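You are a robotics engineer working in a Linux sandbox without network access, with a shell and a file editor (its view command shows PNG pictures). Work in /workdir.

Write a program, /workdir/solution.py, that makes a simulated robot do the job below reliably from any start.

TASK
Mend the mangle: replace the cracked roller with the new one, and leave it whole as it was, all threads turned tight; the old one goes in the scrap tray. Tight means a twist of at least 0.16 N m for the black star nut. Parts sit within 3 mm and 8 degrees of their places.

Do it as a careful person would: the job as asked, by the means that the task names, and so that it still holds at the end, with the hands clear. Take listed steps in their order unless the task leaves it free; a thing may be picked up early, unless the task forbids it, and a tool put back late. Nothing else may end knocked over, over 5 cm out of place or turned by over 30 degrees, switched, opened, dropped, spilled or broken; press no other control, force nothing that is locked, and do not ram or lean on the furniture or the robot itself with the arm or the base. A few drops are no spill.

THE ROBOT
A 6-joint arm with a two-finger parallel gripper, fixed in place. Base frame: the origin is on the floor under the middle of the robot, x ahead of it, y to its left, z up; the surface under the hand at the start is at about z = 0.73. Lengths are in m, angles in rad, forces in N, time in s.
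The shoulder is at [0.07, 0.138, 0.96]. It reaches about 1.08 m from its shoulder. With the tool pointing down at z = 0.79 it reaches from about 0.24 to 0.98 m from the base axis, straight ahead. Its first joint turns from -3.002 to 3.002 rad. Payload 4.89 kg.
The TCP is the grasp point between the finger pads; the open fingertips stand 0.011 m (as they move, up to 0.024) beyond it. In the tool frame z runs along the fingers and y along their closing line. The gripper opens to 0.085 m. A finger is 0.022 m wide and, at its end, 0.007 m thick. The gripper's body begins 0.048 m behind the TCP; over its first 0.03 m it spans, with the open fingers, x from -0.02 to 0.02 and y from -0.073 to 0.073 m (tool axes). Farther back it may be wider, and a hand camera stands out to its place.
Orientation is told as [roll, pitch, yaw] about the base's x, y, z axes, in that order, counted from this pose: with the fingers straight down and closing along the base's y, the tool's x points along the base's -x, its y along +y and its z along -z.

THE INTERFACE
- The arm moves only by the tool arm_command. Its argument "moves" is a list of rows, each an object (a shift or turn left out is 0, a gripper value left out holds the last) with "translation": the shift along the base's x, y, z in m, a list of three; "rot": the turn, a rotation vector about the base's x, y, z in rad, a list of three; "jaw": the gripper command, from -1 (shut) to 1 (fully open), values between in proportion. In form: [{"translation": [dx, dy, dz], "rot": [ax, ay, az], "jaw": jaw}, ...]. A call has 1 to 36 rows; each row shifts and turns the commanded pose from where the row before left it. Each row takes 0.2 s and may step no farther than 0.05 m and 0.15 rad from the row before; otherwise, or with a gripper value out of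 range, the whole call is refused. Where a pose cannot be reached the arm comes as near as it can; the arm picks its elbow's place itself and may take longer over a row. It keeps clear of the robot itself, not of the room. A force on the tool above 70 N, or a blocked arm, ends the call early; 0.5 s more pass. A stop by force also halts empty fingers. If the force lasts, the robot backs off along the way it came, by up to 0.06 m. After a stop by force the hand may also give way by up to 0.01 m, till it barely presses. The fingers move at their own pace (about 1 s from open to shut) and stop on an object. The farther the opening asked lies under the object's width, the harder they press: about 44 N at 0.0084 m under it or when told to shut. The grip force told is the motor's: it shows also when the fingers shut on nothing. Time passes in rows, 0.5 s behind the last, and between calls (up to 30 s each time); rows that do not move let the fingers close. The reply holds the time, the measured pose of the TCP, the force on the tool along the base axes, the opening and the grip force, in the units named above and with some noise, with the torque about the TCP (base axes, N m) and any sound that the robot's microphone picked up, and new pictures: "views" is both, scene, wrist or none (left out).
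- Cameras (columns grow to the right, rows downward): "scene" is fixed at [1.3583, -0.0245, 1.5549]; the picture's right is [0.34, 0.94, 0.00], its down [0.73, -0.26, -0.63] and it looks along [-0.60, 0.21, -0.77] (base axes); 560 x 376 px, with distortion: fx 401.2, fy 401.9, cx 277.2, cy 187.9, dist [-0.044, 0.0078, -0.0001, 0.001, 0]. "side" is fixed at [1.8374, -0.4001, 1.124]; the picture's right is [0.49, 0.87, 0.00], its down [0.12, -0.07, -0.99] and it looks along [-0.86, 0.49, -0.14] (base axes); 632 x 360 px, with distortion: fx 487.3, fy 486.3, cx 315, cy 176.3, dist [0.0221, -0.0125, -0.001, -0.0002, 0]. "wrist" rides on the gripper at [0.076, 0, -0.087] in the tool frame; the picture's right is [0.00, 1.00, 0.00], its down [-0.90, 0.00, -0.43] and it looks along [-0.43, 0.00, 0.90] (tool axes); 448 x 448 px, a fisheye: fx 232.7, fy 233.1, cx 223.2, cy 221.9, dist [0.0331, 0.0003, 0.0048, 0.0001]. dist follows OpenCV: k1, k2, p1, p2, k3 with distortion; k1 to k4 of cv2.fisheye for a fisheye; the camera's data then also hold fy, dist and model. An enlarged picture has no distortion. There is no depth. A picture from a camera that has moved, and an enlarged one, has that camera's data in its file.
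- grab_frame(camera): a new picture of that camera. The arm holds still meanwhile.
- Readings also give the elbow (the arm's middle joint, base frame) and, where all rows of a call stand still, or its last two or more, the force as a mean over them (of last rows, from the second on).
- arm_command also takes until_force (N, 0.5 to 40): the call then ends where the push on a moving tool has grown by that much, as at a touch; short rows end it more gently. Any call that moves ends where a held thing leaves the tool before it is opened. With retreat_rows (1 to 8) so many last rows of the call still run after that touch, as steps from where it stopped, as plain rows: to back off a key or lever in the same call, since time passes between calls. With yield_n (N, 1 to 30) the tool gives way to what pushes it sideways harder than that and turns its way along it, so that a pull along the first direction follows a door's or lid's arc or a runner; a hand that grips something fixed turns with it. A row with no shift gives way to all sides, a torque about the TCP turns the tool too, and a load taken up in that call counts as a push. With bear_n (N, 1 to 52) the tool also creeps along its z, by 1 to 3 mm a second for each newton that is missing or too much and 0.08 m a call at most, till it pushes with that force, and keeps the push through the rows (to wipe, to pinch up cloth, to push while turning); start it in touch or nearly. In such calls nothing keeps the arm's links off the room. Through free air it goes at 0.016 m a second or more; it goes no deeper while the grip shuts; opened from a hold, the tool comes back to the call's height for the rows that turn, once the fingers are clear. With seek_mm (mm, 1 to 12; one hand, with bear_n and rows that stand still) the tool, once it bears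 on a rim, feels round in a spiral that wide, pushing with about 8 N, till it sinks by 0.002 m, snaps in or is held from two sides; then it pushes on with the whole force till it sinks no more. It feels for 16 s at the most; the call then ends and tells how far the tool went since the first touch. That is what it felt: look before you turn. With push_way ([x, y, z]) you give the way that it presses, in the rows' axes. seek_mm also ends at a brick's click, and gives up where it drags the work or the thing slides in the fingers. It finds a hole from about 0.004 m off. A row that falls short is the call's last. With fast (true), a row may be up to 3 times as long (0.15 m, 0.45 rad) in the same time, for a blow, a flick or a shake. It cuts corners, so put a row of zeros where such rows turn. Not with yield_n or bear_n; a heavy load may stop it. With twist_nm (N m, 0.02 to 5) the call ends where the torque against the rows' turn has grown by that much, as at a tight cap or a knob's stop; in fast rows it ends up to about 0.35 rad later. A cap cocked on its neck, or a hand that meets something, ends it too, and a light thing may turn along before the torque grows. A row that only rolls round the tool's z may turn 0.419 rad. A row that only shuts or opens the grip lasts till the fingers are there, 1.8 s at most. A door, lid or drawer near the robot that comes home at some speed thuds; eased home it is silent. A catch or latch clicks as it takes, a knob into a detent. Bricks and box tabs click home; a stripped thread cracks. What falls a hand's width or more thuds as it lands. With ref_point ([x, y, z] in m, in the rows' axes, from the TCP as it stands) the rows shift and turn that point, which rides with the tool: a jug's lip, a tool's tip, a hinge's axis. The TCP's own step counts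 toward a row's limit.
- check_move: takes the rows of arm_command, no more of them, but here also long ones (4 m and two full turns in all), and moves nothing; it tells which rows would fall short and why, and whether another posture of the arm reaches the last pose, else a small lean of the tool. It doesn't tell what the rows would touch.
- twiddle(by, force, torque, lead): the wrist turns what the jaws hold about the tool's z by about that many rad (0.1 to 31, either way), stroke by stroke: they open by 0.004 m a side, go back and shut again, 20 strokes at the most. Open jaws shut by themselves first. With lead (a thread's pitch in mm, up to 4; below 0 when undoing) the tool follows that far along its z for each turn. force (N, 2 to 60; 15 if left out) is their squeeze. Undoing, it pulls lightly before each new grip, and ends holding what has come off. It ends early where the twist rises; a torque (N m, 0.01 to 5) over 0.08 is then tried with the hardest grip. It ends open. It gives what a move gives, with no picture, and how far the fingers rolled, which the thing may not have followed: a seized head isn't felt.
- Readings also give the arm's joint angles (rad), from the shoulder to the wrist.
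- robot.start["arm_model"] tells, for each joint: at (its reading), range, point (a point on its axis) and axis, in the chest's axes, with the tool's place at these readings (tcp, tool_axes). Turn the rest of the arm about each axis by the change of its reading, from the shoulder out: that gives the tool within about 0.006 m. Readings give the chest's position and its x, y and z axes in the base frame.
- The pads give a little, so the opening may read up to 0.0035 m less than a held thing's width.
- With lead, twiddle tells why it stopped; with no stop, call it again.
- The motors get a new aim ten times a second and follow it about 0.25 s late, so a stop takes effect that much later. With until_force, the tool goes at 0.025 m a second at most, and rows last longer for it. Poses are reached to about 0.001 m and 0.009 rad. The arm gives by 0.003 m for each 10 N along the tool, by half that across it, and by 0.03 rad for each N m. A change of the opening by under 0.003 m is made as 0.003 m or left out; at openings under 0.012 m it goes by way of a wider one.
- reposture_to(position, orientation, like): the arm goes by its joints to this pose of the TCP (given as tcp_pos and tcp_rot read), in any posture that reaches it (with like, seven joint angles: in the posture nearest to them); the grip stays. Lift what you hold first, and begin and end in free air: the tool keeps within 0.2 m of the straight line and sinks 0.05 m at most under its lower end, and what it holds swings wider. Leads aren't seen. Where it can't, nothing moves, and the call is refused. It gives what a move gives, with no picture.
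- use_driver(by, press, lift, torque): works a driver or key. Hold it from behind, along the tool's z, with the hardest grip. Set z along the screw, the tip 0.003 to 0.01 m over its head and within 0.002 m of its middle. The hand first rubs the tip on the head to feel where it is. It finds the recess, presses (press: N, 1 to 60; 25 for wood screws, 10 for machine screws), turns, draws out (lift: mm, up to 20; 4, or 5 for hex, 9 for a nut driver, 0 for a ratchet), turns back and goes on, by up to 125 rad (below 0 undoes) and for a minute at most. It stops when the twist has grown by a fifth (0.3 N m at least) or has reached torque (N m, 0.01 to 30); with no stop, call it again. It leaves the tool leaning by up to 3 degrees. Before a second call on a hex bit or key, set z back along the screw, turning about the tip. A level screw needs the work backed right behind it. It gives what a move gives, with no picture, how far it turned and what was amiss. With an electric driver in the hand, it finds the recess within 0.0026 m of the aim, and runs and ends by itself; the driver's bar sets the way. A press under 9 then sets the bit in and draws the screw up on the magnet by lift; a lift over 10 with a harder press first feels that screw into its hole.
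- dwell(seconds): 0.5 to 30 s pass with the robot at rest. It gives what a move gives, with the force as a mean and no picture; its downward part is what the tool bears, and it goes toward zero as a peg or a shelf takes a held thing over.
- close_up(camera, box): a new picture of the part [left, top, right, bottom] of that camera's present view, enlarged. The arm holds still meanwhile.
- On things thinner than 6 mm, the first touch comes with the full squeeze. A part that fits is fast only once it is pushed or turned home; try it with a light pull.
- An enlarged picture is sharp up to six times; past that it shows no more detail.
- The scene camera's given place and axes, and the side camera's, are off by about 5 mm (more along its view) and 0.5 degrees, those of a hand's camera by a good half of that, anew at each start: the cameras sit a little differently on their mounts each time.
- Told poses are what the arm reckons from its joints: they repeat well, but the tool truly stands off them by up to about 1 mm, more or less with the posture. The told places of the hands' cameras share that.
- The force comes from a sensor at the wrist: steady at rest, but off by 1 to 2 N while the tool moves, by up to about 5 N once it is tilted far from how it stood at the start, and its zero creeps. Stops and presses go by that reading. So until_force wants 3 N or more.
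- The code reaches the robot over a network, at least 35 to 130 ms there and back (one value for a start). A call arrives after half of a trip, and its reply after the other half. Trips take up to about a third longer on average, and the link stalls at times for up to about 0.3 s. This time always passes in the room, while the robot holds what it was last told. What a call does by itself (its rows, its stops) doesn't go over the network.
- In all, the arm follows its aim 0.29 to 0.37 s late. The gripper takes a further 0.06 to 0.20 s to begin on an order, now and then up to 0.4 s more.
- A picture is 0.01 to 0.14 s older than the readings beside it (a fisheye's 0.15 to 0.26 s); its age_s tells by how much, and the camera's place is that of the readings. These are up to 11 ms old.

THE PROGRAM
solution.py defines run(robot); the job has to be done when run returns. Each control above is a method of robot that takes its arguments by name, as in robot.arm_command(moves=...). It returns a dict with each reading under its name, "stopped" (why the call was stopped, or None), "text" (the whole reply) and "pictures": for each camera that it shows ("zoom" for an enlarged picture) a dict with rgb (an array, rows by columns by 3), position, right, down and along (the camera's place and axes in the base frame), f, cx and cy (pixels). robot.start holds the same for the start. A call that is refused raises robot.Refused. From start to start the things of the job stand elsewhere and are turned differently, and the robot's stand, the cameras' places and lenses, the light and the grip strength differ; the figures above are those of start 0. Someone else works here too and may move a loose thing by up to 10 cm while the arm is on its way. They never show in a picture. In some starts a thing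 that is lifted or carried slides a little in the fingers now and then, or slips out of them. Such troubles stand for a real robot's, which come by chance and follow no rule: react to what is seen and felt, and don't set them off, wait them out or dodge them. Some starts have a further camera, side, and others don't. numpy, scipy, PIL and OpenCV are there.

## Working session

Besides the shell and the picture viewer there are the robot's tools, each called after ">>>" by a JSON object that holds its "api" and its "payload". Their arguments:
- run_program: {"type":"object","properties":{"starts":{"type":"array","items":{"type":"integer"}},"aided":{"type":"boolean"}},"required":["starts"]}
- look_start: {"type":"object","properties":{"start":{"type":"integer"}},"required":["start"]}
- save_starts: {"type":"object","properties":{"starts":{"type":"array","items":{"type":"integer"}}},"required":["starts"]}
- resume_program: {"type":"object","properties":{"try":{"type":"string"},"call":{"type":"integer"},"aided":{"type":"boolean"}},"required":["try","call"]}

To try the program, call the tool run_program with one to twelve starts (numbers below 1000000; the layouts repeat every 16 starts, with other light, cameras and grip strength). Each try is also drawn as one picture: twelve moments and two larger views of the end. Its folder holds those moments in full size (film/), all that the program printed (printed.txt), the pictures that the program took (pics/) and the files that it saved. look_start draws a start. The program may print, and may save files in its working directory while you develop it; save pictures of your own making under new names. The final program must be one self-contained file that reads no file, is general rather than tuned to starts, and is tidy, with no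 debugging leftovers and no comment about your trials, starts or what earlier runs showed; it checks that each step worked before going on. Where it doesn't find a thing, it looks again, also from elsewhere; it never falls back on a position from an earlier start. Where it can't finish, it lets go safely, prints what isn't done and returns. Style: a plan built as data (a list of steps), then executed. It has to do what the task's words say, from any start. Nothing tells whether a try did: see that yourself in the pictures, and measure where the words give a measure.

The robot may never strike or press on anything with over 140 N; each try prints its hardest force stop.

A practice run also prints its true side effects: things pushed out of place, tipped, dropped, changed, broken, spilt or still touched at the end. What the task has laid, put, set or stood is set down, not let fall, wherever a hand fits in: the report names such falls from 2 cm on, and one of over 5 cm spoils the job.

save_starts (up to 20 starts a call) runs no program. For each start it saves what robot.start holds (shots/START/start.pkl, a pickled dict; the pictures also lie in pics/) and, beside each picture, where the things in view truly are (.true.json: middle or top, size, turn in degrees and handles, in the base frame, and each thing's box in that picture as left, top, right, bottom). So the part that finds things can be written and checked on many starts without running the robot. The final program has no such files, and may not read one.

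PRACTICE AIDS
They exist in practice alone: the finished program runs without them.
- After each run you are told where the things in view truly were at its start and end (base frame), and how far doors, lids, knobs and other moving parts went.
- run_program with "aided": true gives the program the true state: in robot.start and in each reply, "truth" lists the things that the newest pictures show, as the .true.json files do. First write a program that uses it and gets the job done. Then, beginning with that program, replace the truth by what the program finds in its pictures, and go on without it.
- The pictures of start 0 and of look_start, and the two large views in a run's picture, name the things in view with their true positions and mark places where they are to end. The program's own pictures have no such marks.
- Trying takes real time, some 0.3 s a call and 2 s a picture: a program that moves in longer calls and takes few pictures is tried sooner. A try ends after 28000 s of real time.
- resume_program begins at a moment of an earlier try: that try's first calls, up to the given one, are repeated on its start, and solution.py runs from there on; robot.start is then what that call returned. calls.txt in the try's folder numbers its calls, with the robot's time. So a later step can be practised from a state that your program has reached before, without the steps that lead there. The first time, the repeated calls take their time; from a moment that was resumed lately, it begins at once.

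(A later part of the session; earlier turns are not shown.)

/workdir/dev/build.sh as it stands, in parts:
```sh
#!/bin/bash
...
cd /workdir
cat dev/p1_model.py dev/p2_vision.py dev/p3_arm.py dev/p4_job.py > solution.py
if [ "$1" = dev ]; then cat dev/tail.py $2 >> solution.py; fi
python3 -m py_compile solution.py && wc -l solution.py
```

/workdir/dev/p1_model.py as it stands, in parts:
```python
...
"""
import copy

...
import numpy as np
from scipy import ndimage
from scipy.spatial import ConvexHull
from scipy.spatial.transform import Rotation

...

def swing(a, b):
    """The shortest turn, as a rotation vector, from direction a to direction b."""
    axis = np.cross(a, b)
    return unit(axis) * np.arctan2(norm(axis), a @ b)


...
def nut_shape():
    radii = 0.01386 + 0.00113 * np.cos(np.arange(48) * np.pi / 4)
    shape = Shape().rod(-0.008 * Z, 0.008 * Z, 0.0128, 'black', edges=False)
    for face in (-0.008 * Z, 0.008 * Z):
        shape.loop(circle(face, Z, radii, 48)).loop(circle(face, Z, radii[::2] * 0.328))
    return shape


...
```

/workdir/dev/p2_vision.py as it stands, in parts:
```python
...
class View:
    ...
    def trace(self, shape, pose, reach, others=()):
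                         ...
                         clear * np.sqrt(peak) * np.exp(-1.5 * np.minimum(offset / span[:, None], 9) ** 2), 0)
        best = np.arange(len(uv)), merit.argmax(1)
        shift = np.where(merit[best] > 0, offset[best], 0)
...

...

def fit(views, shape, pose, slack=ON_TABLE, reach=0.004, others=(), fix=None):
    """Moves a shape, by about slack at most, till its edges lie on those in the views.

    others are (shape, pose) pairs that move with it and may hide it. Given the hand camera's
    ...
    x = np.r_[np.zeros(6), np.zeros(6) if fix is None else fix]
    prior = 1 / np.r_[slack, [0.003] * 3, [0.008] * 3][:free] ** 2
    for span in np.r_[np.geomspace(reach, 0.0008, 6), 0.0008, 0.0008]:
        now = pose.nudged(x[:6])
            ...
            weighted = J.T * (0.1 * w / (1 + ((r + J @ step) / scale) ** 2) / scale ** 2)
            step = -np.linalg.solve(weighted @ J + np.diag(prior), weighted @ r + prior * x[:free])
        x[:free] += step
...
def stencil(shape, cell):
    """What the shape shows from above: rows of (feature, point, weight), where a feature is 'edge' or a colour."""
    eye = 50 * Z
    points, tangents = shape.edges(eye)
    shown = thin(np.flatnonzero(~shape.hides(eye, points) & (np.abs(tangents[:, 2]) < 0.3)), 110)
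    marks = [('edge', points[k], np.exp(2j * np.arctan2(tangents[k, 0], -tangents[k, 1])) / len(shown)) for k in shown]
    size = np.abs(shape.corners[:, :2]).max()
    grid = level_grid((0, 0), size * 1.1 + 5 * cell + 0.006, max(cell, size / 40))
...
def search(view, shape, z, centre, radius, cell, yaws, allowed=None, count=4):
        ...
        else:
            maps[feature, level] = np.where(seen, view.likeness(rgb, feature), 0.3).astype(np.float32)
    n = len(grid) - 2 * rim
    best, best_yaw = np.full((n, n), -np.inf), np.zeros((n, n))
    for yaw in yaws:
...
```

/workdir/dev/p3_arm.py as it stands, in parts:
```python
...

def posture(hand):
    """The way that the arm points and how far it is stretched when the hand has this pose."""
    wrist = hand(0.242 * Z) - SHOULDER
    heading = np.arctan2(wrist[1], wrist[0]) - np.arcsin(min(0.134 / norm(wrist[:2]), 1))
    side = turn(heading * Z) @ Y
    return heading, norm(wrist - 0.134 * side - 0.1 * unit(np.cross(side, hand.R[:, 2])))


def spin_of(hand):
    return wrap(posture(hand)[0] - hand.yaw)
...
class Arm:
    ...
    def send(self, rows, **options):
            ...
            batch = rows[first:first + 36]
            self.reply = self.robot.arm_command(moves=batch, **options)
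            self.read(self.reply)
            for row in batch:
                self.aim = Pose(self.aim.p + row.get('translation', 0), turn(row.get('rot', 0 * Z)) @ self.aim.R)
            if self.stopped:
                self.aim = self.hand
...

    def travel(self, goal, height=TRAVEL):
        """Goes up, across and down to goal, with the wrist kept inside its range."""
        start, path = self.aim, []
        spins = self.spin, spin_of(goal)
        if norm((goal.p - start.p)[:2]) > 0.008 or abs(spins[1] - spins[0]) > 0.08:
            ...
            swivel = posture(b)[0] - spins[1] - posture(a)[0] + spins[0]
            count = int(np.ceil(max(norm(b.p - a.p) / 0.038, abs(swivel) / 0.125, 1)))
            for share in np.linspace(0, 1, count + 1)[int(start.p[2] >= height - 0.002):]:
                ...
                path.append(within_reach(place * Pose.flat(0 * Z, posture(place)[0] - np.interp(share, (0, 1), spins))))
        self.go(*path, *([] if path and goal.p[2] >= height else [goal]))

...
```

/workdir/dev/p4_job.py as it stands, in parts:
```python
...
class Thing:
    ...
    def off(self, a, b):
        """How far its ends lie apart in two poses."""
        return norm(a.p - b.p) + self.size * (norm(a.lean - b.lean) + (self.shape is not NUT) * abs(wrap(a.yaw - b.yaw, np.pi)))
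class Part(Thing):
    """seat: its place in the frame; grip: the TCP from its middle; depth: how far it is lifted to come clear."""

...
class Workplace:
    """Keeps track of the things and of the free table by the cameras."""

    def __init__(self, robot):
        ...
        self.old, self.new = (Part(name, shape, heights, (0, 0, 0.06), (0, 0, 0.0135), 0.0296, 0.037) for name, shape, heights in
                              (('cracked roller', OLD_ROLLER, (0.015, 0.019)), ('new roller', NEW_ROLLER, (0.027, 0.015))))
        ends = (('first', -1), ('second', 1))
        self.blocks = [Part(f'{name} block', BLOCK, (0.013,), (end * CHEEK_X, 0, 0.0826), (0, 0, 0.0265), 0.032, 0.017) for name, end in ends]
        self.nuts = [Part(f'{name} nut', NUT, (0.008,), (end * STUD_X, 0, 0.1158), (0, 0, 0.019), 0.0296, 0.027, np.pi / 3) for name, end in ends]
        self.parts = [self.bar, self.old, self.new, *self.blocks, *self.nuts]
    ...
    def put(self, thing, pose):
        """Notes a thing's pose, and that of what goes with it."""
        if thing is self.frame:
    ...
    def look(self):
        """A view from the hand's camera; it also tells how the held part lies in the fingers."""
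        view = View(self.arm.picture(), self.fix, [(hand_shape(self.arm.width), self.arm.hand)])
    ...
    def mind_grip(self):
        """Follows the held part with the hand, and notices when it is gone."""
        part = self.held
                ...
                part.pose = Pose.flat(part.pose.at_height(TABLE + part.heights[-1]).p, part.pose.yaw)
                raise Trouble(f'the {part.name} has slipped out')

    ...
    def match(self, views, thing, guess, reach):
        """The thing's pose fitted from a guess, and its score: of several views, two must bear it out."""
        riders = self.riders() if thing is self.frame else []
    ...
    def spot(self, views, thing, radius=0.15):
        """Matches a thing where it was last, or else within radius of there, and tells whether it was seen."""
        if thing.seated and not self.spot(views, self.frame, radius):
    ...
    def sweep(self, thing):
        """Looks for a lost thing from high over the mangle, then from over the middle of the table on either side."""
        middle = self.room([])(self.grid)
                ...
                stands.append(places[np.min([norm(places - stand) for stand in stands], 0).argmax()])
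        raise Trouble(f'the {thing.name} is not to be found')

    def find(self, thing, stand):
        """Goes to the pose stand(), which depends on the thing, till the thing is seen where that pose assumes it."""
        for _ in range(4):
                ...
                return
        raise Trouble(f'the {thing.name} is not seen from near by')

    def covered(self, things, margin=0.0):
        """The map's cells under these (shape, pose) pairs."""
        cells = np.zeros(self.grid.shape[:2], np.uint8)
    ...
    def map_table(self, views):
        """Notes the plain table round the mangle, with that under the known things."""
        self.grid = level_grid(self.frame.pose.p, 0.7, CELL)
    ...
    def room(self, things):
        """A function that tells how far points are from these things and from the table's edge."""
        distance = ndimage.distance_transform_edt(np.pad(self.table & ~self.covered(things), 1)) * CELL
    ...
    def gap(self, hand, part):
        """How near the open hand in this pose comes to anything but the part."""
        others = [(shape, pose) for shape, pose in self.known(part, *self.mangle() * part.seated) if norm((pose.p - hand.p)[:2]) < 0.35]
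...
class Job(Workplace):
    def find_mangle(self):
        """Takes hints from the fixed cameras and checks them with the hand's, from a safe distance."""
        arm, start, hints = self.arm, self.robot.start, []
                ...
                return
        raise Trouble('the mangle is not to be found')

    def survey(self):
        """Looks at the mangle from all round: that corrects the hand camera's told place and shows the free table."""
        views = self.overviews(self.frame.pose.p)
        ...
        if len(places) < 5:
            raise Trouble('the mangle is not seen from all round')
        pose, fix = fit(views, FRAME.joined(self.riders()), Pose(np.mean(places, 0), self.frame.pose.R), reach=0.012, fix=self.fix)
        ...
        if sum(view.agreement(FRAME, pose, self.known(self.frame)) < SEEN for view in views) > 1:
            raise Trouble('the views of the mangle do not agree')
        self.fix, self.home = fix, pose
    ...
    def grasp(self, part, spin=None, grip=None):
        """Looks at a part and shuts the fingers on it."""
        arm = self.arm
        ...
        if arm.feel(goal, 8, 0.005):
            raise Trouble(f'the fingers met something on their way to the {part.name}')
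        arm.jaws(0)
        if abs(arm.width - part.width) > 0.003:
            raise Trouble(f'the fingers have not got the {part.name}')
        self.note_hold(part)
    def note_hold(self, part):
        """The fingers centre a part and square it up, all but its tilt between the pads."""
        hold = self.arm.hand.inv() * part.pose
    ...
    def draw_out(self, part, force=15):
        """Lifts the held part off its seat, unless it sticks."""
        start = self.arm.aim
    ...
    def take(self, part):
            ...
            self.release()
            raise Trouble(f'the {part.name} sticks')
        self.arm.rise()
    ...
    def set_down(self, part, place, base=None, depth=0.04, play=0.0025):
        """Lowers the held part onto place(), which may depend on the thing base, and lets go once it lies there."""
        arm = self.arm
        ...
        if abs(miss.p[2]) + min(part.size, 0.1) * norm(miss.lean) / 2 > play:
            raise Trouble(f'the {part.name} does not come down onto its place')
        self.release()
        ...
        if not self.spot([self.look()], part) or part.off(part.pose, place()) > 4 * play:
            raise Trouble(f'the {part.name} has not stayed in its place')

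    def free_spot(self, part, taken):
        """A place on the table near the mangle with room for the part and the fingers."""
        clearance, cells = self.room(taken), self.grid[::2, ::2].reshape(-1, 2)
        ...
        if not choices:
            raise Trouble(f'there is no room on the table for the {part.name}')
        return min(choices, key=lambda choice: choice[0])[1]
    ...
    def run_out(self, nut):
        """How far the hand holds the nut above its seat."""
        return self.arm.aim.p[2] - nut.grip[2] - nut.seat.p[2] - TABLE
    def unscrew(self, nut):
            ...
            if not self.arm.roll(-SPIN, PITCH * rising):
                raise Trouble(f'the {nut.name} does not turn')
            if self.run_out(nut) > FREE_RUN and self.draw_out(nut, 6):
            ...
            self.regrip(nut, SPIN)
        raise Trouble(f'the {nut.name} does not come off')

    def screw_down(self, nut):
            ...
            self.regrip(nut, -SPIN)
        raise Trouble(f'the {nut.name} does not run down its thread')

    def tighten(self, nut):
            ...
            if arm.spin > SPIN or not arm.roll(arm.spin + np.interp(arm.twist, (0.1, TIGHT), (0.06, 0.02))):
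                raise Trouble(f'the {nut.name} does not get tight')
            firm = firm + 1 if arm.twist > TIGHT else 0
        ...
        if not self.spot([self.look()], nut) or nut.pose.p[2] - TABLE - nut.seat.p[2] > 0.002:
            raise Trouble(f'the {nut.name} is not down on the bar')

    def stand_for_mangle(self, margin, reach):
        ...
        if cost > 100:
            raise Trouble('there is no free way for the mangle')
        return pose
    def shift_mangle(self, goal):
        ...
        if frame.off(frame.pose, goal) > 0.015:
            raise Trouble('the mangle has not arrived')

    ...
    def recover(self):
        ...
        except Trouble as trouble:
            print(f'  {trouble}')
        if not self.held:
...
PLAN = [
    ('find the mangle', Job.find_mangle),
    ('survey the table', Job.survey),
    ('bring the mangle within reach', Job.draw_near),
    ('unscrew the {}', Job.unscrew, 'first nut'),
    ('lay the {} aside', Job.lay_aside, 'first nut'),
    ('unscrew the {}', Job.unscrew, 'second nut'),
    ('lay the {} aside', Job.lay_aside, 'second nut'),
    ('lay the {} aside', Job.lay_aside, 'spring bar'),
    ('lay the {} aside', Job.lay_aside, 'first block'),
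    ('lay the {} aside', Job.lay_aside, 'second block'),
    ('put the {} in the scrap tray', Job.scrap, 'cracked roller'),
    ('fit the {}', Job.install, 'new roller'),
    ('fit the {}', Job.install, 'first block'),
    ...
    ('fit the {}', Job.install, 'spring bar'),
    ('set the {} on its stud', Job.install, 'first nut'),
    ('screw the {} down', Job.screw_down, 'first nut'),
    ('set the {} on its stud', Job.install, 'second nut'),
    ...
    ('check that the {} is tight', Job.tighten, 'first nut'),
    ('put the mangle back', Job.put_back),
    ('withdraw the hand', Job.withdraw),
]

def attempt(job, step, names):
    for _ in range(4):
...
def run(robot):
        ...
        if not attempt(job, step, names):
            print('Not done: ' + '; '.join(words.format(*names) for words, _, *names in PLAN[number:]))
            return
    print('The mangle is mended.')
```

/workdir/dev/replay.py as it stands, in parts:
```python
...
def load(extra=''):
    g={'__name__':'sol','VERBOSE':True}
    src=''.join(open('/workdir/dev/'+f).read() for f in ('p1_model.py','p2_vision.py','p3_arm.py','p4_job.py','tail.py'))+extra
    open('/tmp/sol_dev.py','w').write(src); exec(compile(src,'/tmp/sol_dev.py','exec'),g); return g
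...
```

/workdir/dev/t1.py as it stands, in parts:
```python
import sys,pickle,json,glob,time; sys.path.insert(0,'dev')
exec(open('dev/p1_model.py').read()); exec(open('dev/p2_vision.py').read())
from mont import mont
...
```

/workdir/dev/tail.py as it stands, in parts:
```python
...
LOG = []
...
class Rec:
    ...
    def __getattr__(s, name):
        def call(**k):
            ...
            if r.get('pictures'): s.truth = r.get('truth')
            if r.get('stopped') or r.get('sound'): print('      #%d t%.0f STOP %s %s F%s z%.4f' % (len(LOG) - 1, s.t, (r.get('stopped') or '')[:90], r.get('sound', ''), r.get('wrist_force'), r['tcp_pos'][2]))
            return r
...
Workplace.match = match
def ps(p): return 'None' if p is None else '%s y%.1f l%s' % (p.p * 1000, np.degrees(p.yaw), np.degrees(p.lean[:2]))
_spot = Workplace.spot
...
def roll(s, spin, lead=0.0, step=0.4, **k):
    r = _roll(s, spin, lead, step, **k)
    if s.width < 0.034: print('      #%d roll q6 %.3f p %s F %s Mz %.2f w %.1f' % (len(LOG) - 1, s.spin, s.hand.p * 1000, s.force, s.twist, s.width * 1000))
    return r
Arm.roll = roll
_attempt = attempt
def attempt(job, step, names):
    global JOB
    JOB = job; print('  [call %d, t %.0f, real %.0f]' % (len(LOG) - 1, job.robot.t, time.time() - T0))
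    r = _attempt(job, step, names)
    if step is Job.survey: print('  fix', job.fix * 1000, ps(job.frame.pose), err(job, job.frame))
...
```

```bash
cd /workdir; grep -c "left the tool" runs/01[2-6]*/trace.txt | grep -v ":0"; grep -h "left the tool" runs/01[2-6]*/trace.txt | cut -c1-200
cat > /tmp/h.py <<'E'
import pickle,glob,numpy as np
from scipy.spatial.transform import Rotation as R
np.set_printoptions(precision=1,suppress=True)
for d in sorted(glob.glob('runs/01[2-6]*')):
    log=pickle.load(open(d+'/log.pkl','rb')); eps=[]; cur=None
    for i,(n,k,r) in enumerate(log):
        if r.get('grasp_force',0)<10 or r['gripper_width']<0.02: cur=None; continue
        if not r.get('pictures') or not r.get('truth'): continue
        p=np.array(r['tcp_pos']); M=R.from_euler('xyz',r['tcp_rot']).as_matrix()
        t=min([t for t in r['truth'] if 'centre' in t and t['name']!='mangle'],key=lambda t:np.linalg.norm(p-t['centre']-[0,0,.02]))
        if np.linalg.norm(p-t['centre'])>.045: continue
        if cur is None: cur=[]; eps.append(cur)
        cur.append((i,t['name'],M.T@(t['centre']-p)*1000,t['tilt']))
    s=''
    for e in eps:
        h=np.array([x[2] for x in e]); 
        if np.ptp(h,axis=0).max()>2.2 or max(x[3] for x in e)>6: s+='\n    #%d %s %s tilts %s'%(e[0][0],e[0][1],h[[0,-1]].tolist().__repr__()[:0]+str(h[0])+str(h[-1]),[x[3] for x in e][:6])
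    print(d[5:],len(eps),s)
E
python3 /tmp/h.py; python3 -c "
import json;print([t for t in json.load(open('shots/0/pics/000_scene.true.json'))['things'] if 'nut' in t['name'] or 'block' in t['name']][:3])" 2>&1 | cut -c1-900 || head -c 900 shots/0/pics/000_scene.true.json
```

```text
runs/015_start14/trace.txt:2
runs/015_start5/trace.txt:2
      #68 t146 STOP stopped in row 3: the held thing left the tool; the commanded pose is now the measured one  F[0.3, 0.0, -0.4] z0.8064
  the arm was stopped (stopped in row 3: the held thing left the tool; the commanded pose is now the measured one)
      #126 t252 STOP stopped in row 4: the held thing left the tool; the commanded pose is now the measured one  F[0.0, 0.1, -0.2] z0.9053
  the arm was stopped (stopped in row 4: the held thing left the tool; the commanded pose is now the measured one)
012_start18 12 
    #202 cracked roller [  0.4  -0.6 -13.2][  1.   -0.3 -17.4] tilts [3, 3, 0]
012_start19 12 
    #202 cracked roller [ -0.5   0.  -14.1][  0.1   0.3 -18.1] tilts [3, 3, 0]
012_start20 12 
    #187 cracked roller [ -0.4  -0.9 -13.7][  0.4  -0.5 -17.8] tilts [3, 3, 0]
012_start21 12 
    #187 cracked roller [ -0.2   0.4 -14.2][ -0.2  -0.2 -18.7] tilts [3, 3, 0]
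012_start22 12 
    #187 cracked roller [ -0.7  -0.2 -14.4][  0.1   0.2 -18.1] tilts [3, 3, 0]
012_start23 6 
    #187 cracked roller [ -1.2  -0.3 -13.5][ -0.6   0.2 -18.4] tilts [3, 3, 3, 3, 3, 3]
012_start24 4 
    #162 pressure block [  0.5   0.6 -26.8][  1.3   0.4 -26.3] tilts [10, 10, 9, 9]
012_start25 12 
    #74 black star nut [ -0.    0.2 -20.2][ -0.3   0.4 -20.9] tilts [1, 1, 10]
    #202 cracked roller [  0.1  -0.3 -14.1][  1.7   0.4 -18.2] tilts [1, 1, 0]
013_start14 0 
013_start2 0 
013_start5 0 
013_start6 0 
014_start14 0 
014_start2 0 
014_start4 0 
014_start5 0 
014_start6 0 
014_start7 0 
015_start14 2 
    #59 black star nut [  0.7   0.6 -21.2][  0.1   0.2 -20.6] tilts [0, 2, 11, 11]
    #89 black star nut [  5.3  -0.4 -19.4][  4.7  -1.  -18.8] tilts [180, 169, 155, 164, 152, 153]
015_start2 5 
015_start4 8 
015_start5 7 
015_start6 1 
015_start7 8 
016_start14 6 
016_start2 4 
016_start4 4 
016_start5 7 
016_start6 4 
016_start7 4 
[{'name': 'pressure block', 'centre': [0.84, 0.11, 0.813], 'size': [0.023, 0.032, 0.026], 'yaw': 20.0, 'tilt': 3, 'foot_top_z': [0.799, 0.827], 'box': [248, 208, 258, 219]}, {'name': 'pressure block', 'centre': [1.019, 0.173, 0.812], 'size': [0.023, 0.032, 0.026], 'yaw': 20.0, 'tilt': 3, 'foot_top_z': [0.799, 0.826], 'box': [304, 267, 314, 280]}, {'name': 'black star nut', 'centre': [0.817, 0.102, 0.846], 'size': [0.03, 0.03, 0.016], 'yaw': 20.0, 'tilt': 0, 'foot_top_z': [0.838, 0.854], 'box': [242, 189, 256, 201]}]
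```

View /workdir/dev/m.png

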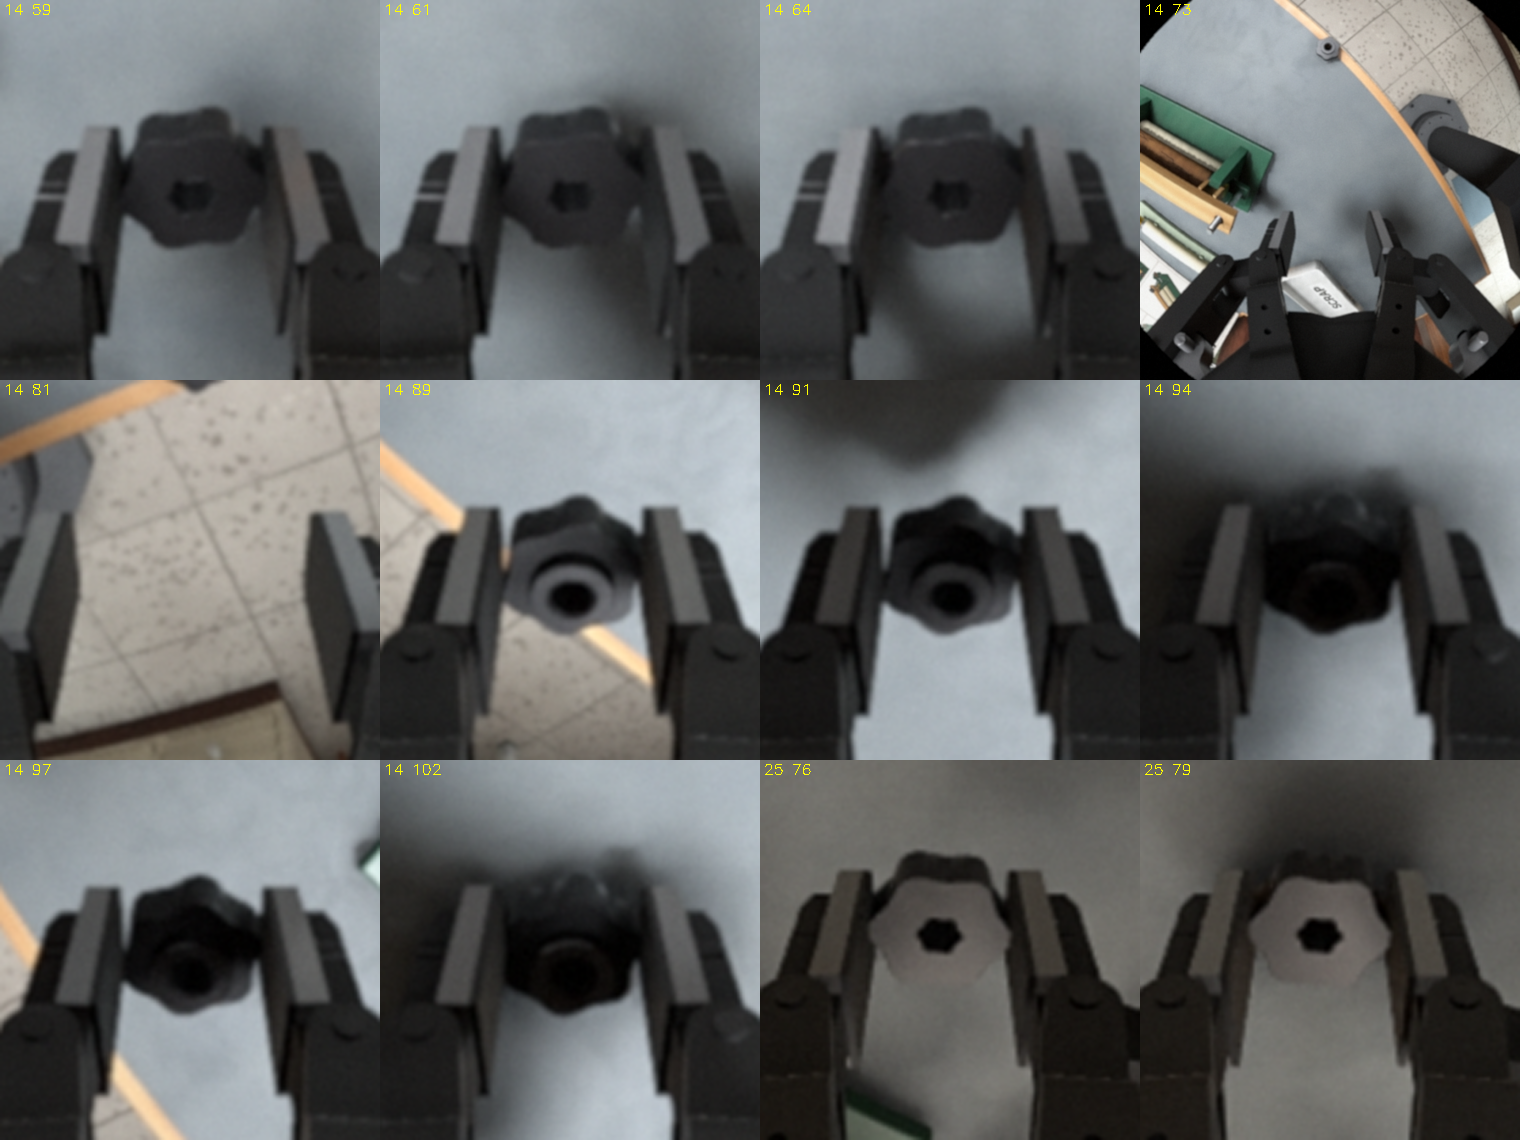

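```bash
cd /workdir; cat > /tmp/h.py <<'E'
import pickle,numpy as np
np.set_printoptions(precision=3,suppress=True)
for run,ids in (('015_start14',range(53,74)),('015_start5',range(118,131))):
    log=pickle.load(open('runs/'+run+'/log.pkl','rb'))
    for i in ids:
        n,k,r=log[i]; m=k['moves']
        print(i,'t%.1f'%r['t'],len(m),np.sum([x.get('translation',[0,0,0]) for x in m],0),np.array(r['tcp_pos']),'w%.1f g%.0f'%(r['gripper_width']*1000,r['grasp_force']),r.get('heard'),(r['stopped'] or '')[:40],[(t['centre'],t['tilt']) for t in r.get('truth') or [] if r.get('pictures') and t['name'] in ('wooden spring bar' if run[-1]=='5' else 'black star nut',) and t['centre'][2]<.9 and (run[-1]=='5' or abs(t['centre'][2]-.846)>.002)][:1])
E
python3 /tmp/h.py; grep "^X" runs/016_start2/trace.txt | cut -c1-220 | head -24
```

```text
53 t120.7 1 [-0.  0.  0.] [ 0.437 -0.5    0.874] w41.3 g0 None  []
54 t122.2 1 [0 0 0] [ 0.436 -0.5    0.874] w29.4 g36 None  []
55 t125.7 14 [0.    0.    0.001] [ 0.437 -0.5    0.874] w29.4 g37 None  []
56 t127.9 7 [0.    0.    0.027] [ 0.437 -0.5    0.902] w29.4 g37 None  []
57 t128.8 1 [0.    0.    0.004] [ 0.437 -0.5    0.906] w29.4 g36 None  []
58 t130.3 4 [-0.107  0.055 -0.   ] [ 0.33  -0.445  0.906] w29.4 g37 None  []
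59 t131.3 1 [0 0 0] [ 0.33  -0.445  0.906] w29.4 g37 None  [([0.33, -0.444, 0.885], 0)]
60 t132.7 3 [-0.001 -0.001 -0.105] [ 0.329 -0.447  0.8  ] w29.4 g37 None  []
61 t133.7 1 [0 0 0] [ 0.329 -0.446  0.8  ] w29.4 g36 None  [([0.329, -0.445, 0.78], 2)]
62 t135.8 2 [-0.     0.     0.006] [ 0.329 -0.446  0.806] w29.4 g36 None  []
63 t139.8 16 [ 0.    -0.    -0.045] [ 0.33  -0.446  0.762] w29.4 g37 None  []
64 t140.7 1 [0 0 0] [ 0.33  -0.446  0.762] w29.4 g37 None  [([0.328, -0.449, 0.742], 11)]
65 t142.3 4 [0.    0.    0.144] [ 0.33  -0.446  0.906] w29.4 g36 None  []
66 t143.2 1 [-0.  0. -0.] [ 0.329 -0.446  0.905] w29.4 g36 None  []
67 t144.2 1 [0 0 0] [ 0.33  -0.445  0.905] w29.4 g37 None  [([0.328, -0.449, 0.885], 11)]
68 t145.6 3 [-0.     0.    -0.099] [ 0.33  -0.445  0.806] w0.0 g10 None stopped in row 3: the held thing left th []
69 t147.5 1 [0 0 0] [ 0.329 -0.445  0.806] w50.6 g0 None  []
70 t148.9 3 [0.    0.    0.099] [ 0.33  -0.444  0.905] w50.6 g0 None  []
71 t150.4 1 [0 0 0] [ 0.33  -0.444  0.905] w47.4 g0 None  []
72 t151.8 3 [ 0.001  0.    -0.   ] [ 0.33  -0.444  0.905] w47.4 g0 None  []
73 t152.7 1 [0 0 0] [ 0.33  -0.444  0.905] w47.4 g0 None  []
118 t236.5 1 [0 0 0] [0.884 0.032 0.796] w46.0 g0 None  []
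119 t241.6 22 [-0.133  0.119  0.11 ] [0.751 0.15  0.905] w46.0 g0 None  []
120 t242.4 1 [0 0 0] [0.752 0.15  0.905] w46.0 g0 None  [([0.764, 0.153, 0.832], 3)]
121 t243.4 1 [ 0.001  0.002 -0.023] [0.753 0.153 0.882] w46.0 g0 None  []
122 t245.5 7 [ 0.    0.   -0.03] [0.752 0.152 0.852] w46.0 g0 None  []
123 t246.9 1 [0 0 0] [0.752 0.152 0.852] w27.9 g44 None  []
124 t249.6 10 [0.    0.    0.039] [0.752 0.152 0.891] w27.9 g44 None  []
125 t250.5 1 [0.    0.    0.014] [0.752 0.152 0.905] w27.9 g43 None  []
126 t252.3 4 [-0.031  0.119 -0.   ] [0.721 0.272 0.905] w0.0 g11 thud stopped in row 4: the held thing left th []
127 t254.0 1 [0 0 0] [0.721 0.272 0.906] w50.3 g0 None  []
128 t255.1 1 [0 0 0] [0.721 0.272 0.906] w46.4 g0 None  []
129 t255.9 1 [ 0.  0. -0.] [0.721 0.272 0.906] w46.4 g0 None  []
130 t256.8 1 [0 0 0] [0.721 0.272 0.906] w46.4 g0 None  [([0.726, 0.257, 0.736], 0)]
X to N 0.00 -> 1.91: 4 3 4 3 3 2 26 64
X to C 0.00 -> 0.23: 31
X    truth b46/-149 p13/1 w32/1 p12/1 b46/-55 [[0.825, 0.838]]
X to C 0.23 -> 0.43: 21 14 43
X to N 1.91 -> 1.96: 55
X cycle C 0.43 -> 0.45: 48
X cycle N 1.96 -> 1.96: 60
X cycle C 0.45 -> 0.46: 52
X cycle N 1.96 -> 1.98: 58
X    truth b46/-149 p13/1 w32/1 p12/1 b46/-54 [[0.825, 0.838]]
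X test C 0.46 -> 0.43: -17 -21 -25 -26
X back C 0.43 -> 0.45: 36 52
X test N 1.98 -> 1.87: -6 -14 -7 -6 -11 -12 -16 -18 -23 -26
X back N 1.87 -> 1.90: 40 60
X    truth b46/-149 p13/1 w32/1 p12/1 b46/-54 [[0.825, 0.838]]
X break C 0.45 -> -0.18: -20 -25 -30 -2 -1 -3 -1 -2 -3 -2 -3 -1 -3 -2 -2 -2 -2 -2 -3 -4
X    truth b46/-149 p13/1 w32/1 p12/1 b46/-20 [[0.825, 0.838]]
```

```bash
cd /workdir; mkdir -p dev/old; cp dev/p?_*.py dev/tail.py dev/old/
python3 - <<'E'
import re
def sub(f,a,b,n=1):
    s=open(f).read(); assert s.count(a)==n,(f,a,s.count(a)); open(f,'w').write(s.replace(a,b))
f='dev/p1_model.py'
sub(f,'''    radii = 0.01386 + 0.00113 * np.cos(np.arange(48) * np.pi / 4)
    shape = Shape().rod(-0.008 * Z, 0.008 * Z, 0.0128, 'black', edges=False)
    for face in (-0.008 * Z, 0.008 * Z):
        shape.loop(circle(face, Z, radii, 48)).loop(circle(face, Z, radii[::2] * 0.328))
    return shape
''','''    """A star with six lobes on a round hub."""
    radii = 0.01386 + 0.00113 * np.cos(np.arange(48) * np.pi / 4)
    star = circle(-0.003 * Z, Z, radii, 48)
    shape = Shape().rod(-0.003 * Z, 0.008 * Z, 0.0128, 'black', edges=False).rod(-0.008 * Z, -0.003 * Z, 0.0077, 'black', rims=(0,))
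    for lobe in (0, 8, 16):
        shape.prism(star[lobe + np.r_[-2:3, 22:27]], 0.011 * Z, 'black', edges=False)
    return shape.loop(star).loop(star + 0.011 * Z).loop(circle(0.008 * Z, Z, radii[::2] * 0.328)).loop(circle(-0.008 * Z, Z, 0.0042, 16))
''')
sub(f,'''def swing(a, b):
    """The shortest turn, as a rotation vector, from direction a to direction b."""
    axis = np.cross(a, b)
    return unit(axis) * np.arctan2(norm(axis), a @ b)
''','''def angle_between(a, b):
    return np.arctan2(norm(np.cross(a, b)), a @ b)


def swing(a, b):
    """The shortest turn, as a rotation vector, from direction a to direction b."""
    return unit(np.cross(a, b)) * angle_between(a, b)


def best(scored, default=None):
    """Of (score, item) pairs, the one with the highest score."""
    return max(scored, key=lambda pair: pair[0], default=default)


def ranked(scored, count):
    return sorted(scored, key=lambda pair: -pair[0])[:count]
''')
f='dev/p2_vision.py'
sub(f,'''def fit(views, shape, pose, slack=ON_TABLE, reach=0.004, others=(), fix=None):
    """Moves a shape, by about slack at most, till its edges lie on those in the views.
''','''def fit(views, shape, pose, slack=ON_TABLE, reach=0.004, others=(), fix=None, axes=np.eye(3)):
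    """Moves a shape, by about slack along and round axes at most, till its edges lie on those in the views.
''')
sub(f,'''    prior = 1 / np.r_[slack, [0.003] * 3, [0.008] * 3][:free] ** 2
''','''    strain = block_diag(*[axes.T @ pose.R] * 2, np.eye(6)) / np.r_[slack, [0.003] * 3, [0.008] * 3][:, None]
    prior = (strain.T @ strain)[:free, :free]
''')
sub(f,"weighted @ J + np.diag(prior), weighted @ r + prior * x[:free])","weighted @ J + prior, weighted @ r + prior @ x[:free])")
sub(f,'''    shown = thin(np.flatnonzero(~shape.hides(eye, points) & (np.abs(tangents[:, 2]) < 0.3)), 110)
    marks = [('edge', points[k], np.exp(2j * np.arctan2(tangents[k, 0], -tangents[k, 1])) / len(shown)) for k in shown]
''','''    shown, lengthwise = ~shape.hides(eye, points) & (np.abs(tangents[:, 2]) < 0.3), np.abs(tangents[:, 0]) > 0.7
    marks = []
    for kind in (thin(np.flatnonzero(shown & lengthwise), 55), thin(np.flatnonzero(shown & ~lengthwise), 55)):
        marks += [('edge', points[k], 0.5 * np.exp(2j * np.arctan2(tangents[k, 0], -tangents[k, 1])) / len(kind)) for k in kind]
        marks += [('hidden', points[k], 0.5 / len(kind[::2])) for k in kind[::2]]
''')
sub(f,"""where a feature is 'edge' or a colour.""","""where a feature is 'edge', 'hidden' or a colour.""")
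sub(f,'''            maps[feature, level] = np.where(seen, view.likeness(rgb, feature), 0.3).astype(np.float32)
''','''            maps[feature, level] = np.where(seen, 0 if feature == 'hidden' else view.likeness(rgb, feature), 0.3).astype(np.float32)
''')
s=open(f).read()
a=s.index('    best, best_yaw = np.full'); t=s[a:].replace('best_yaw','top_yaw').replace('best','tops'); s=s[:a]+t
s=s.replace("best = np.arange(len(uv)), merit.argmax(1)","pick = np.arange(len(uv)), merit.argmax(1)").replace("[best]","[pick]")
open(f,'w').write(s)
sub('dev/p1_model.py','from scipy import ndimage\n','from scipy import ndimage\nfrom scipy.linalg import block_diag\n')
f='dev/p3_arm.py'
sub(f,'''            self.reply = self.robot.arm_command(moves=batch, **options)
''','''            try:
                self.reply = self.robot.arm_command(moves=batch, **options)
            except self.robot.Refused as refusal:
                raise Trouble(f'a move was refused ({refusal})')
''')
E
grep -n "best" dev/p2_vision.py; for r in runs/012_*; do echo $r; grep "^  " $r/printed.txt | sort | uniq -c | cut -c1-150; done; grep -h "spot mangle" runs/01[1-6]*/trace.txt | awk '{print $1}' | head -0; for r in runs/01[1-6]*; do echo -n "$(sed -n '1,/survey the/p' $r/trace.txt | grep -c 'spot mangle') "; done
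```

```text
runs/012_start18
      1   [end call 642, t 1054, real 1967]
runs/012_start19
      1   [end call 550, t 888, real 1619]
runs/012_start20
      1   [end call 629, t 935, real 1775]
runs/012_start21
      1   [end call 645, t 1041, real 1955]
runs/012_start22
      1   [end call 631, t 978, real 1811]
runs/012_start23
      1   [end call 313, t 659, real 1084]
      4   the scrap tray is not seen from near by
runs/012_start24
      1   [end call 176, t 333, real 558]
      1   the arm was stopped (stopped in row 4: the force on the tool passed its limit at 100 N (the readings are from after the stop); the commanded
      1   the arm was stopped (stopped in row 4: the force on the tool passed its limit at 72 N (the readings are from after the stop); the commanded 
      1   the arm was stopped (stopped in row 4: the force on the tool passed its limit at 82 N (the readings are from after the stop); the commanded 
      1   the arm was stopped (stopped in row 6: the force on the tool passed its limit at 75 N (the readings are from after the stop); the commanded 
runs/012_start25
      1   [end call 576, t 1014, real 1831]
1 1 1 1 1 1 1 1 6 1 1 1 1 1 1 1 1 1 1 1 1 1 1 1 1 1 1 1 1 1 1 1 1 1 1 1 1 1 
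```

```bash
cd /workdir; python3 - <<'E'
def sub(f,a,b,n=1):
    s=open(f).read(); assert s.count(a)==n,(f,a,s.count(a)); open(f,'w').write(s.replace(a,b))
f='dev/p3_arm.py'
sub(f,'''def posture(hand):
    """The way that the arm points and how far it is stretched when the hand has this pose."""
    wrist = hand(0.242 * Z) - SHOULDER
    heading = np.arctan2(wrist[1], wrist[0]) - np.arcsin(min(0.134 / norm(wrist[:2]), 1))
    side = turn(heading * Z) @ Y
    return heading, norm(wrist - 0.134 * side - 0.1 * unit(np.cross(side, hand.R[:, 2])))
''','''def posture(hand):
    """With the hand in this pose: the way that the arm points, how far it is stretched and where its wrist's joints are."""
    last = hand(0.242 * Z)
    heading = np.arctan2(*(last - SHOULDER)[1::-1]) - np.arcsin(min(0.134 / radius_of(last), 1))
    side = turn(heading * Z) @ Y
    middle = last - 0.1 * unit(np.cross(side, hand.R[:, 2]))
    first = middle - 0.134 * side
    return heading, norm(first - SHOULDER), np.array([first, middle, last])
''')
sub(f,'''    def travel(self, goal, height=TRAVEL):
        """Goes up, across and down to goal, with the wrist kept inside its range."""
        start, path = self.aim, []
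''','''    def travel(self, goal, step=0.04, height=TRAVEL):
        """Goes up, across and down to goal, with the wrist kept inside its range."""
        start, path = self.aim, []
''')
sub(f,"norm(b.p - a.p) / 0.038,","norm(b.p - a.p) / (0.95 * step),")
sub(f,"self.go(*path, *([] if path and goal.p[2] >= height else [goal]))","self.go(*path, *([] if path and goal.p[2] >= height else [goal]), step=step)")
E
cat > dev/p4_place.py <<'E'


# ---------------------------------------------------------------- the things and where they are

SEEN = 0.35  # the least agreement at which a thing counts as seen
CELL = 0.005  # of the table's map
HIGH = 1.06  # the hand's height for an overview


def lie(height, roll=0, pitch=0):
    """A way to lie on the table: the height of the origin, and the turn from upright in degrees."""
    return Pose(height * Z, turn(np.radians([roll, pitch, 0])))


class Thing:
    """Something on the table. lies: the ways in which it may lie there; period: the turn that leaves it alike."""

    def __init__(self, name, shape, lies=(lie(0),), period=np.pi, slack=ON_TABLE):
        self.name, self.shape, self.lies, self.period, self.slack = name, shape, lies, period, slack
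        self.size = np.abs(shape.corners).max()
        self.phases = np.arange(4) * period / 4 if shape is NUT else [0]
        self.pose, self.seated, self.astray = None, False, False

    @property
    def tumbled(self):
        return self.pose.R[2, 2] < 0.85

    def alike(self, pose):
        return [pose * Pose.flat(0 * Z, yaw) for yaw in np.arange(0, 6.28, self.period)]

    def nearest_alike(self, pose, other):
        return max(self.alike(pose), key=lambda twin: np.trace(twin.R.T @ other.R))

    def off(self, a, b):
        """How far its ends lie apart in two poses."""
        axis = 2 if self.shape is NUT else 0
        b = self.nearest_alike(b, a)
        return norm(a.p - b.p) + self.size * angle_between(a.R[:, axis], b.R[:, axis])


class Part(Thing):
    """seat: its place in the frame; grip: the TCP from its middle; depth: how far it is lifted to come clear."""

    def __init__(self, name, shape, lies, seat, grip, depth, period=np.pi):
        super().__init__(name, shape, lies, period, np.array([0.01, 0.01, 0.001, 0.03, 0.03, 0.2]))
        self.seat, self.grip, self.depth = Pose(seat), np.array(grip), depth
        self.seated = shape is not NEW_ROLLER
        self.bite, self.tight = None, False

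    def width(self, hand):
        """Its width between the fingers of the hand in this pose."""
        return 0.0296 if self.shape is NUT else np.ptp(self.shape.corners, axis=0)[np.abs(hand.R[:, 1] @ self.pose.R).argmax()]


class Workplace:
    """Keeps track of the things and of the free table by the cameras."""

    def __init__(self, robot):
        self.robot, self.arm = robot, Arm(robot)
        self.frame = Thing('mangle', FRAME, slack=ON_TABLE + [0, 0, 0.004, 0.012, 0.012, 0])
        self.tray, self.cradle = Thing('scrap tray', TRAY), Thing('cradle', CRADLE)
        self.bar = Part('spring bar', BAR, [lie(0.006), lie(0.014, 90)], (0, 0, 0.102), (-0.012, 0, 0.02), 0.039)
        self.old = Part('cracked roller', OLD_ROLLER, [lie(0.015), lie(0.019)], (0, 0, 0.06), (0, 0, 0.0135), 0.037)
        self.new = Part('new roller', NEW_ROLLER, [lie(0.015), lie(0.027)], (0, 0, 0.06), (0, 0, 0.0135), 0.037)
        ends = (('first', -1), ('second', 1))
        lies = [lie(0.013), lie(0.0126, 180), lie(0.0116, 0, 90), lie(0.016, 90), lie(0.016, 48.6)]
        self.blocks = [Part(f'{name} block', BLOCK, lies, (end * CHEEK_X, 0, 0.0826), (0, 0, 0.0265), 0.017) for name, end in ends]
        lies = [lie(0.008), lie(0.008, 180), lie(0.0145, 90)]
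        self.nuts = [Part(f'{name} nut', NUT, lies, (end * STUD_X, 0, 0.1158), (0, 0, 0.019), 0.027, np.pi / 3) for name, end in ends]
        self.parts = [self.bar, self.old, self.new, *self.blocks, *self.nuts]
        self.things = {thing.name: thing for thing in (self.frame, self.tray, self.cradle, *self.parts)}
        self.held = self.hold = self.span = None
        self.fix = np.zeros(6)
        self.grid = self.table = self.back = None
        self.far_views = [View(robot.start['pictures']['wrist'], blockers=[(hand_shape(self.arm.width), self.arm.hand)])]

    def known(self, *without):
        return [(thing.shape, thing.pose) for thing in self.things.values() if thing.pose and thing not in without]

    def mangle(self):
        return [self.frame] + [part for part in self.parts if part.seated]

    def riders(self):
        return [(part.shape, self.frame.pose.inv() * part.pose if part.pose else part.seat) for part in self.mangle()[1:]]

    def put(self, thing, pose):
        """Notes a thing's pose, and that of what goes with it."""
        if thing is self.frame:
            for part, (_, place) in zip(self.mangle()[1:], self.riders()):
                part.pose = pose * place
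        elif thing is self.new and not thing.astray and abs(pose.p[2] - TABLE - thing.lies[1].p[2]) < 0.004:
            self.cradle.pose = Pose.flat(pose.at_height(TABLE).p, pose.yaw)
        thing.pose = pose

    def move(self, goal):
        """Brings the hand to goal, more slowly with a part in it."""
        self.arm.travel(goal, 0.025 if self.held else 0.04)

    def look(self):
        """A view from the hand's camera; it also tells how the held part lies in the fingers."""
        view = View(self.arm.picture(), self.fix, [(hand_shape(self.arm.width), self.arm.hand)])
        self.mind_grip()
        self.balance(view)
        if self.held:
            self.see_held(view)
        return view

    def balance(self, view):
        bare = circle(self.frame.pose.p, Z, 0.16, 60)[:, :2] if self.table is None else self.grid[::4, ::4][self.table[::4, ::4]]
        view.balance(np.c_[bare, np.full(len(bare), TABLE)], self.known())

    def mind_grip(self):
        """Follows the held part with the hand, and notices when it is gone."""
        part = self.held
        if part:
            part.pose = self.arm.hand * self.hold
            if self.arm.width < self.span - 0.005:
                self.held, part.seated, part.astray = None, False, True
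                part.pose = Pose.flat(part.pose.at_height(TABLE + part.lies[0].p[2]).p, part.pose.yaw)
                raise Trouble(f'the {part.name} has slipped out')

    def see_held(self, view):
        """Notes how the held part lies in the fingers; a long slide counts only where it explains the picture clearly better."""
        part, hand = self.held, self.arm.hand

        def matched(slides, slack):
            guesses = [hand * Pose(self.hold.p + [x, 0, z], turn(pitch * Y) @ self.hold.R @ turn(phase * Z))
                       for x, z, pitch in slides for phase in part.phases]
            poses = [fit([view], part.shape, guess, np.r_[slack, 0.2 if part.shape is NUT else 0.01], axes=hand.R)[0] for guess in guesses]
            return best((view.agreement(part.shape, pose), pose) for pose in poses)

        score, pose = matched([(0, 0, 0)], [0.001, 0.0005, 0.0005, 0.01, 0.02])
        if score < SEEN + 0.15:
            slides = itertools.product((0, -0.005, 0.005), (0, -0.005), (0, -0.15, 0.15))
            better, slid = matched(slides, [0.003, 0.0005, 0.003, 0.01, 0.06])
            if better > max(score, SEEN) + 0.15:
                score, pose = better, slid
        if score >= SEEN:
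            part.pose, self.hold = pose, hand.inv() * pose

    def match(self, views, thing, guess, reach):
        """The thing's pose fitted from a guess, and its score: of several views, two must bear it out."""
        riders = self.riders() if thing is self.frame else []
        slack = thing.slack * ([0.1, 0.1, 1, 1, 1, 1] if thing.seated else [1, 1, 3, 3, 3, 1] if thing.astray else 1)
        pose, _ = fit(views, thing.shape, guess, slack, reach, riders)
        if any(other is not thing and other.shape is thing.shape and other.pose and norm(other.pose.p - pose.p) < 0.02 for other in self.parts):
            return 0.0, pose
        riders = [(shape, pose * place) for shape, place in riders]
        return np.mean(sorted(view.agreement(thing.shape, pose, riders, not thing.seated) for view in views)[-3:][:2]), pose

    def guesses(self, views, thing, way, centre, radius):
        """Where in these views the thing may lie in this way, as (score, pose) pairs."""
        shape = thing.shape.joined(self.riders()) if thing is self.frame else thing.shape
        shape = Shape(shape.spacing).joined([(shape, Pose(R=way.R))])
        cell = np.clip(thing.size / 40, 0.0015, 0.004) * (2 if radius > 0.3 else 1)
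        period, flips = (thing.period, [0]) if abs(way.R[2, 2]) > 0.99 else (2 * np.pi, [0, np.pi])
        yaws = np.linspace(0, period, int(period / min(1.6 * cell / thing.size, 0.2)), endpoint=False)
        allowed = None if self.table is None else self.on_table
        found = [guess for view in views for guess in search(view, shape, TABLE + way.p[2], centre, radius, cell, yaws, allowed)]
        return [(score, pose * Pose(R=turn(flip * Z) @ way.R)) for score, pose in ranked(found, 6) for flip in flips]

    def spot(self, views, thing, radius=0.15):
        """Matches a thing where it was last, or else within radius of there, and tells whether it was seen."""
        if thing.seated and not self.spot(views, self.frame, radius):
            return False
        last = (self.frame.pose * thing.seat).at_height(thing.pose.p[2]) if thing.seated else thing.pose
        starts = [last] if last else []
        if thing.astray:
            starts += [self.frame.pose * thing.seat + lift * Z for lift in (0, FREE_RUN / 2, FREE_RUN)]
        views = [view.past(self.known(*(self.mangle() if thing is self.frame else [thing]))) for view in views]
        found = [self.match(views, thing, start * Pose.flat(0 * Z, phase), 0.004) for start in starts for phase in thing.phases]
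        if thing.astray or not thing.seated and best(found, (0,))[0] < SEEN + 0.15:
            ways = [way for way in thing.lies if thing.astray or abs(way.R[2, 2] - (last or Pose()).R[2, 2]) < 0.3]
            guesses = [guess for way in ways for _, guess in self.guesses(views, thing, way, (last or self.frame.pose).p, radius)]
            found += [self.match(views, thing, guess, 0.008) for guess in guesses]
        score, pose = best(found, (0, None))
        if score >= SEEN:
            self.put(thing, thing.nearest_alike(pose, last or pose))
        return score >= SEEN

    def views_round(self, place, height):
        """Views to all sides from over a place."""
        views = []
        for spin in np.copysign(2.1, self.arm.spin) * np.array([1, 0, -1]):
            self.move(within_reach(upright([*place[:2], height], spin)))
            views.append(self.look())
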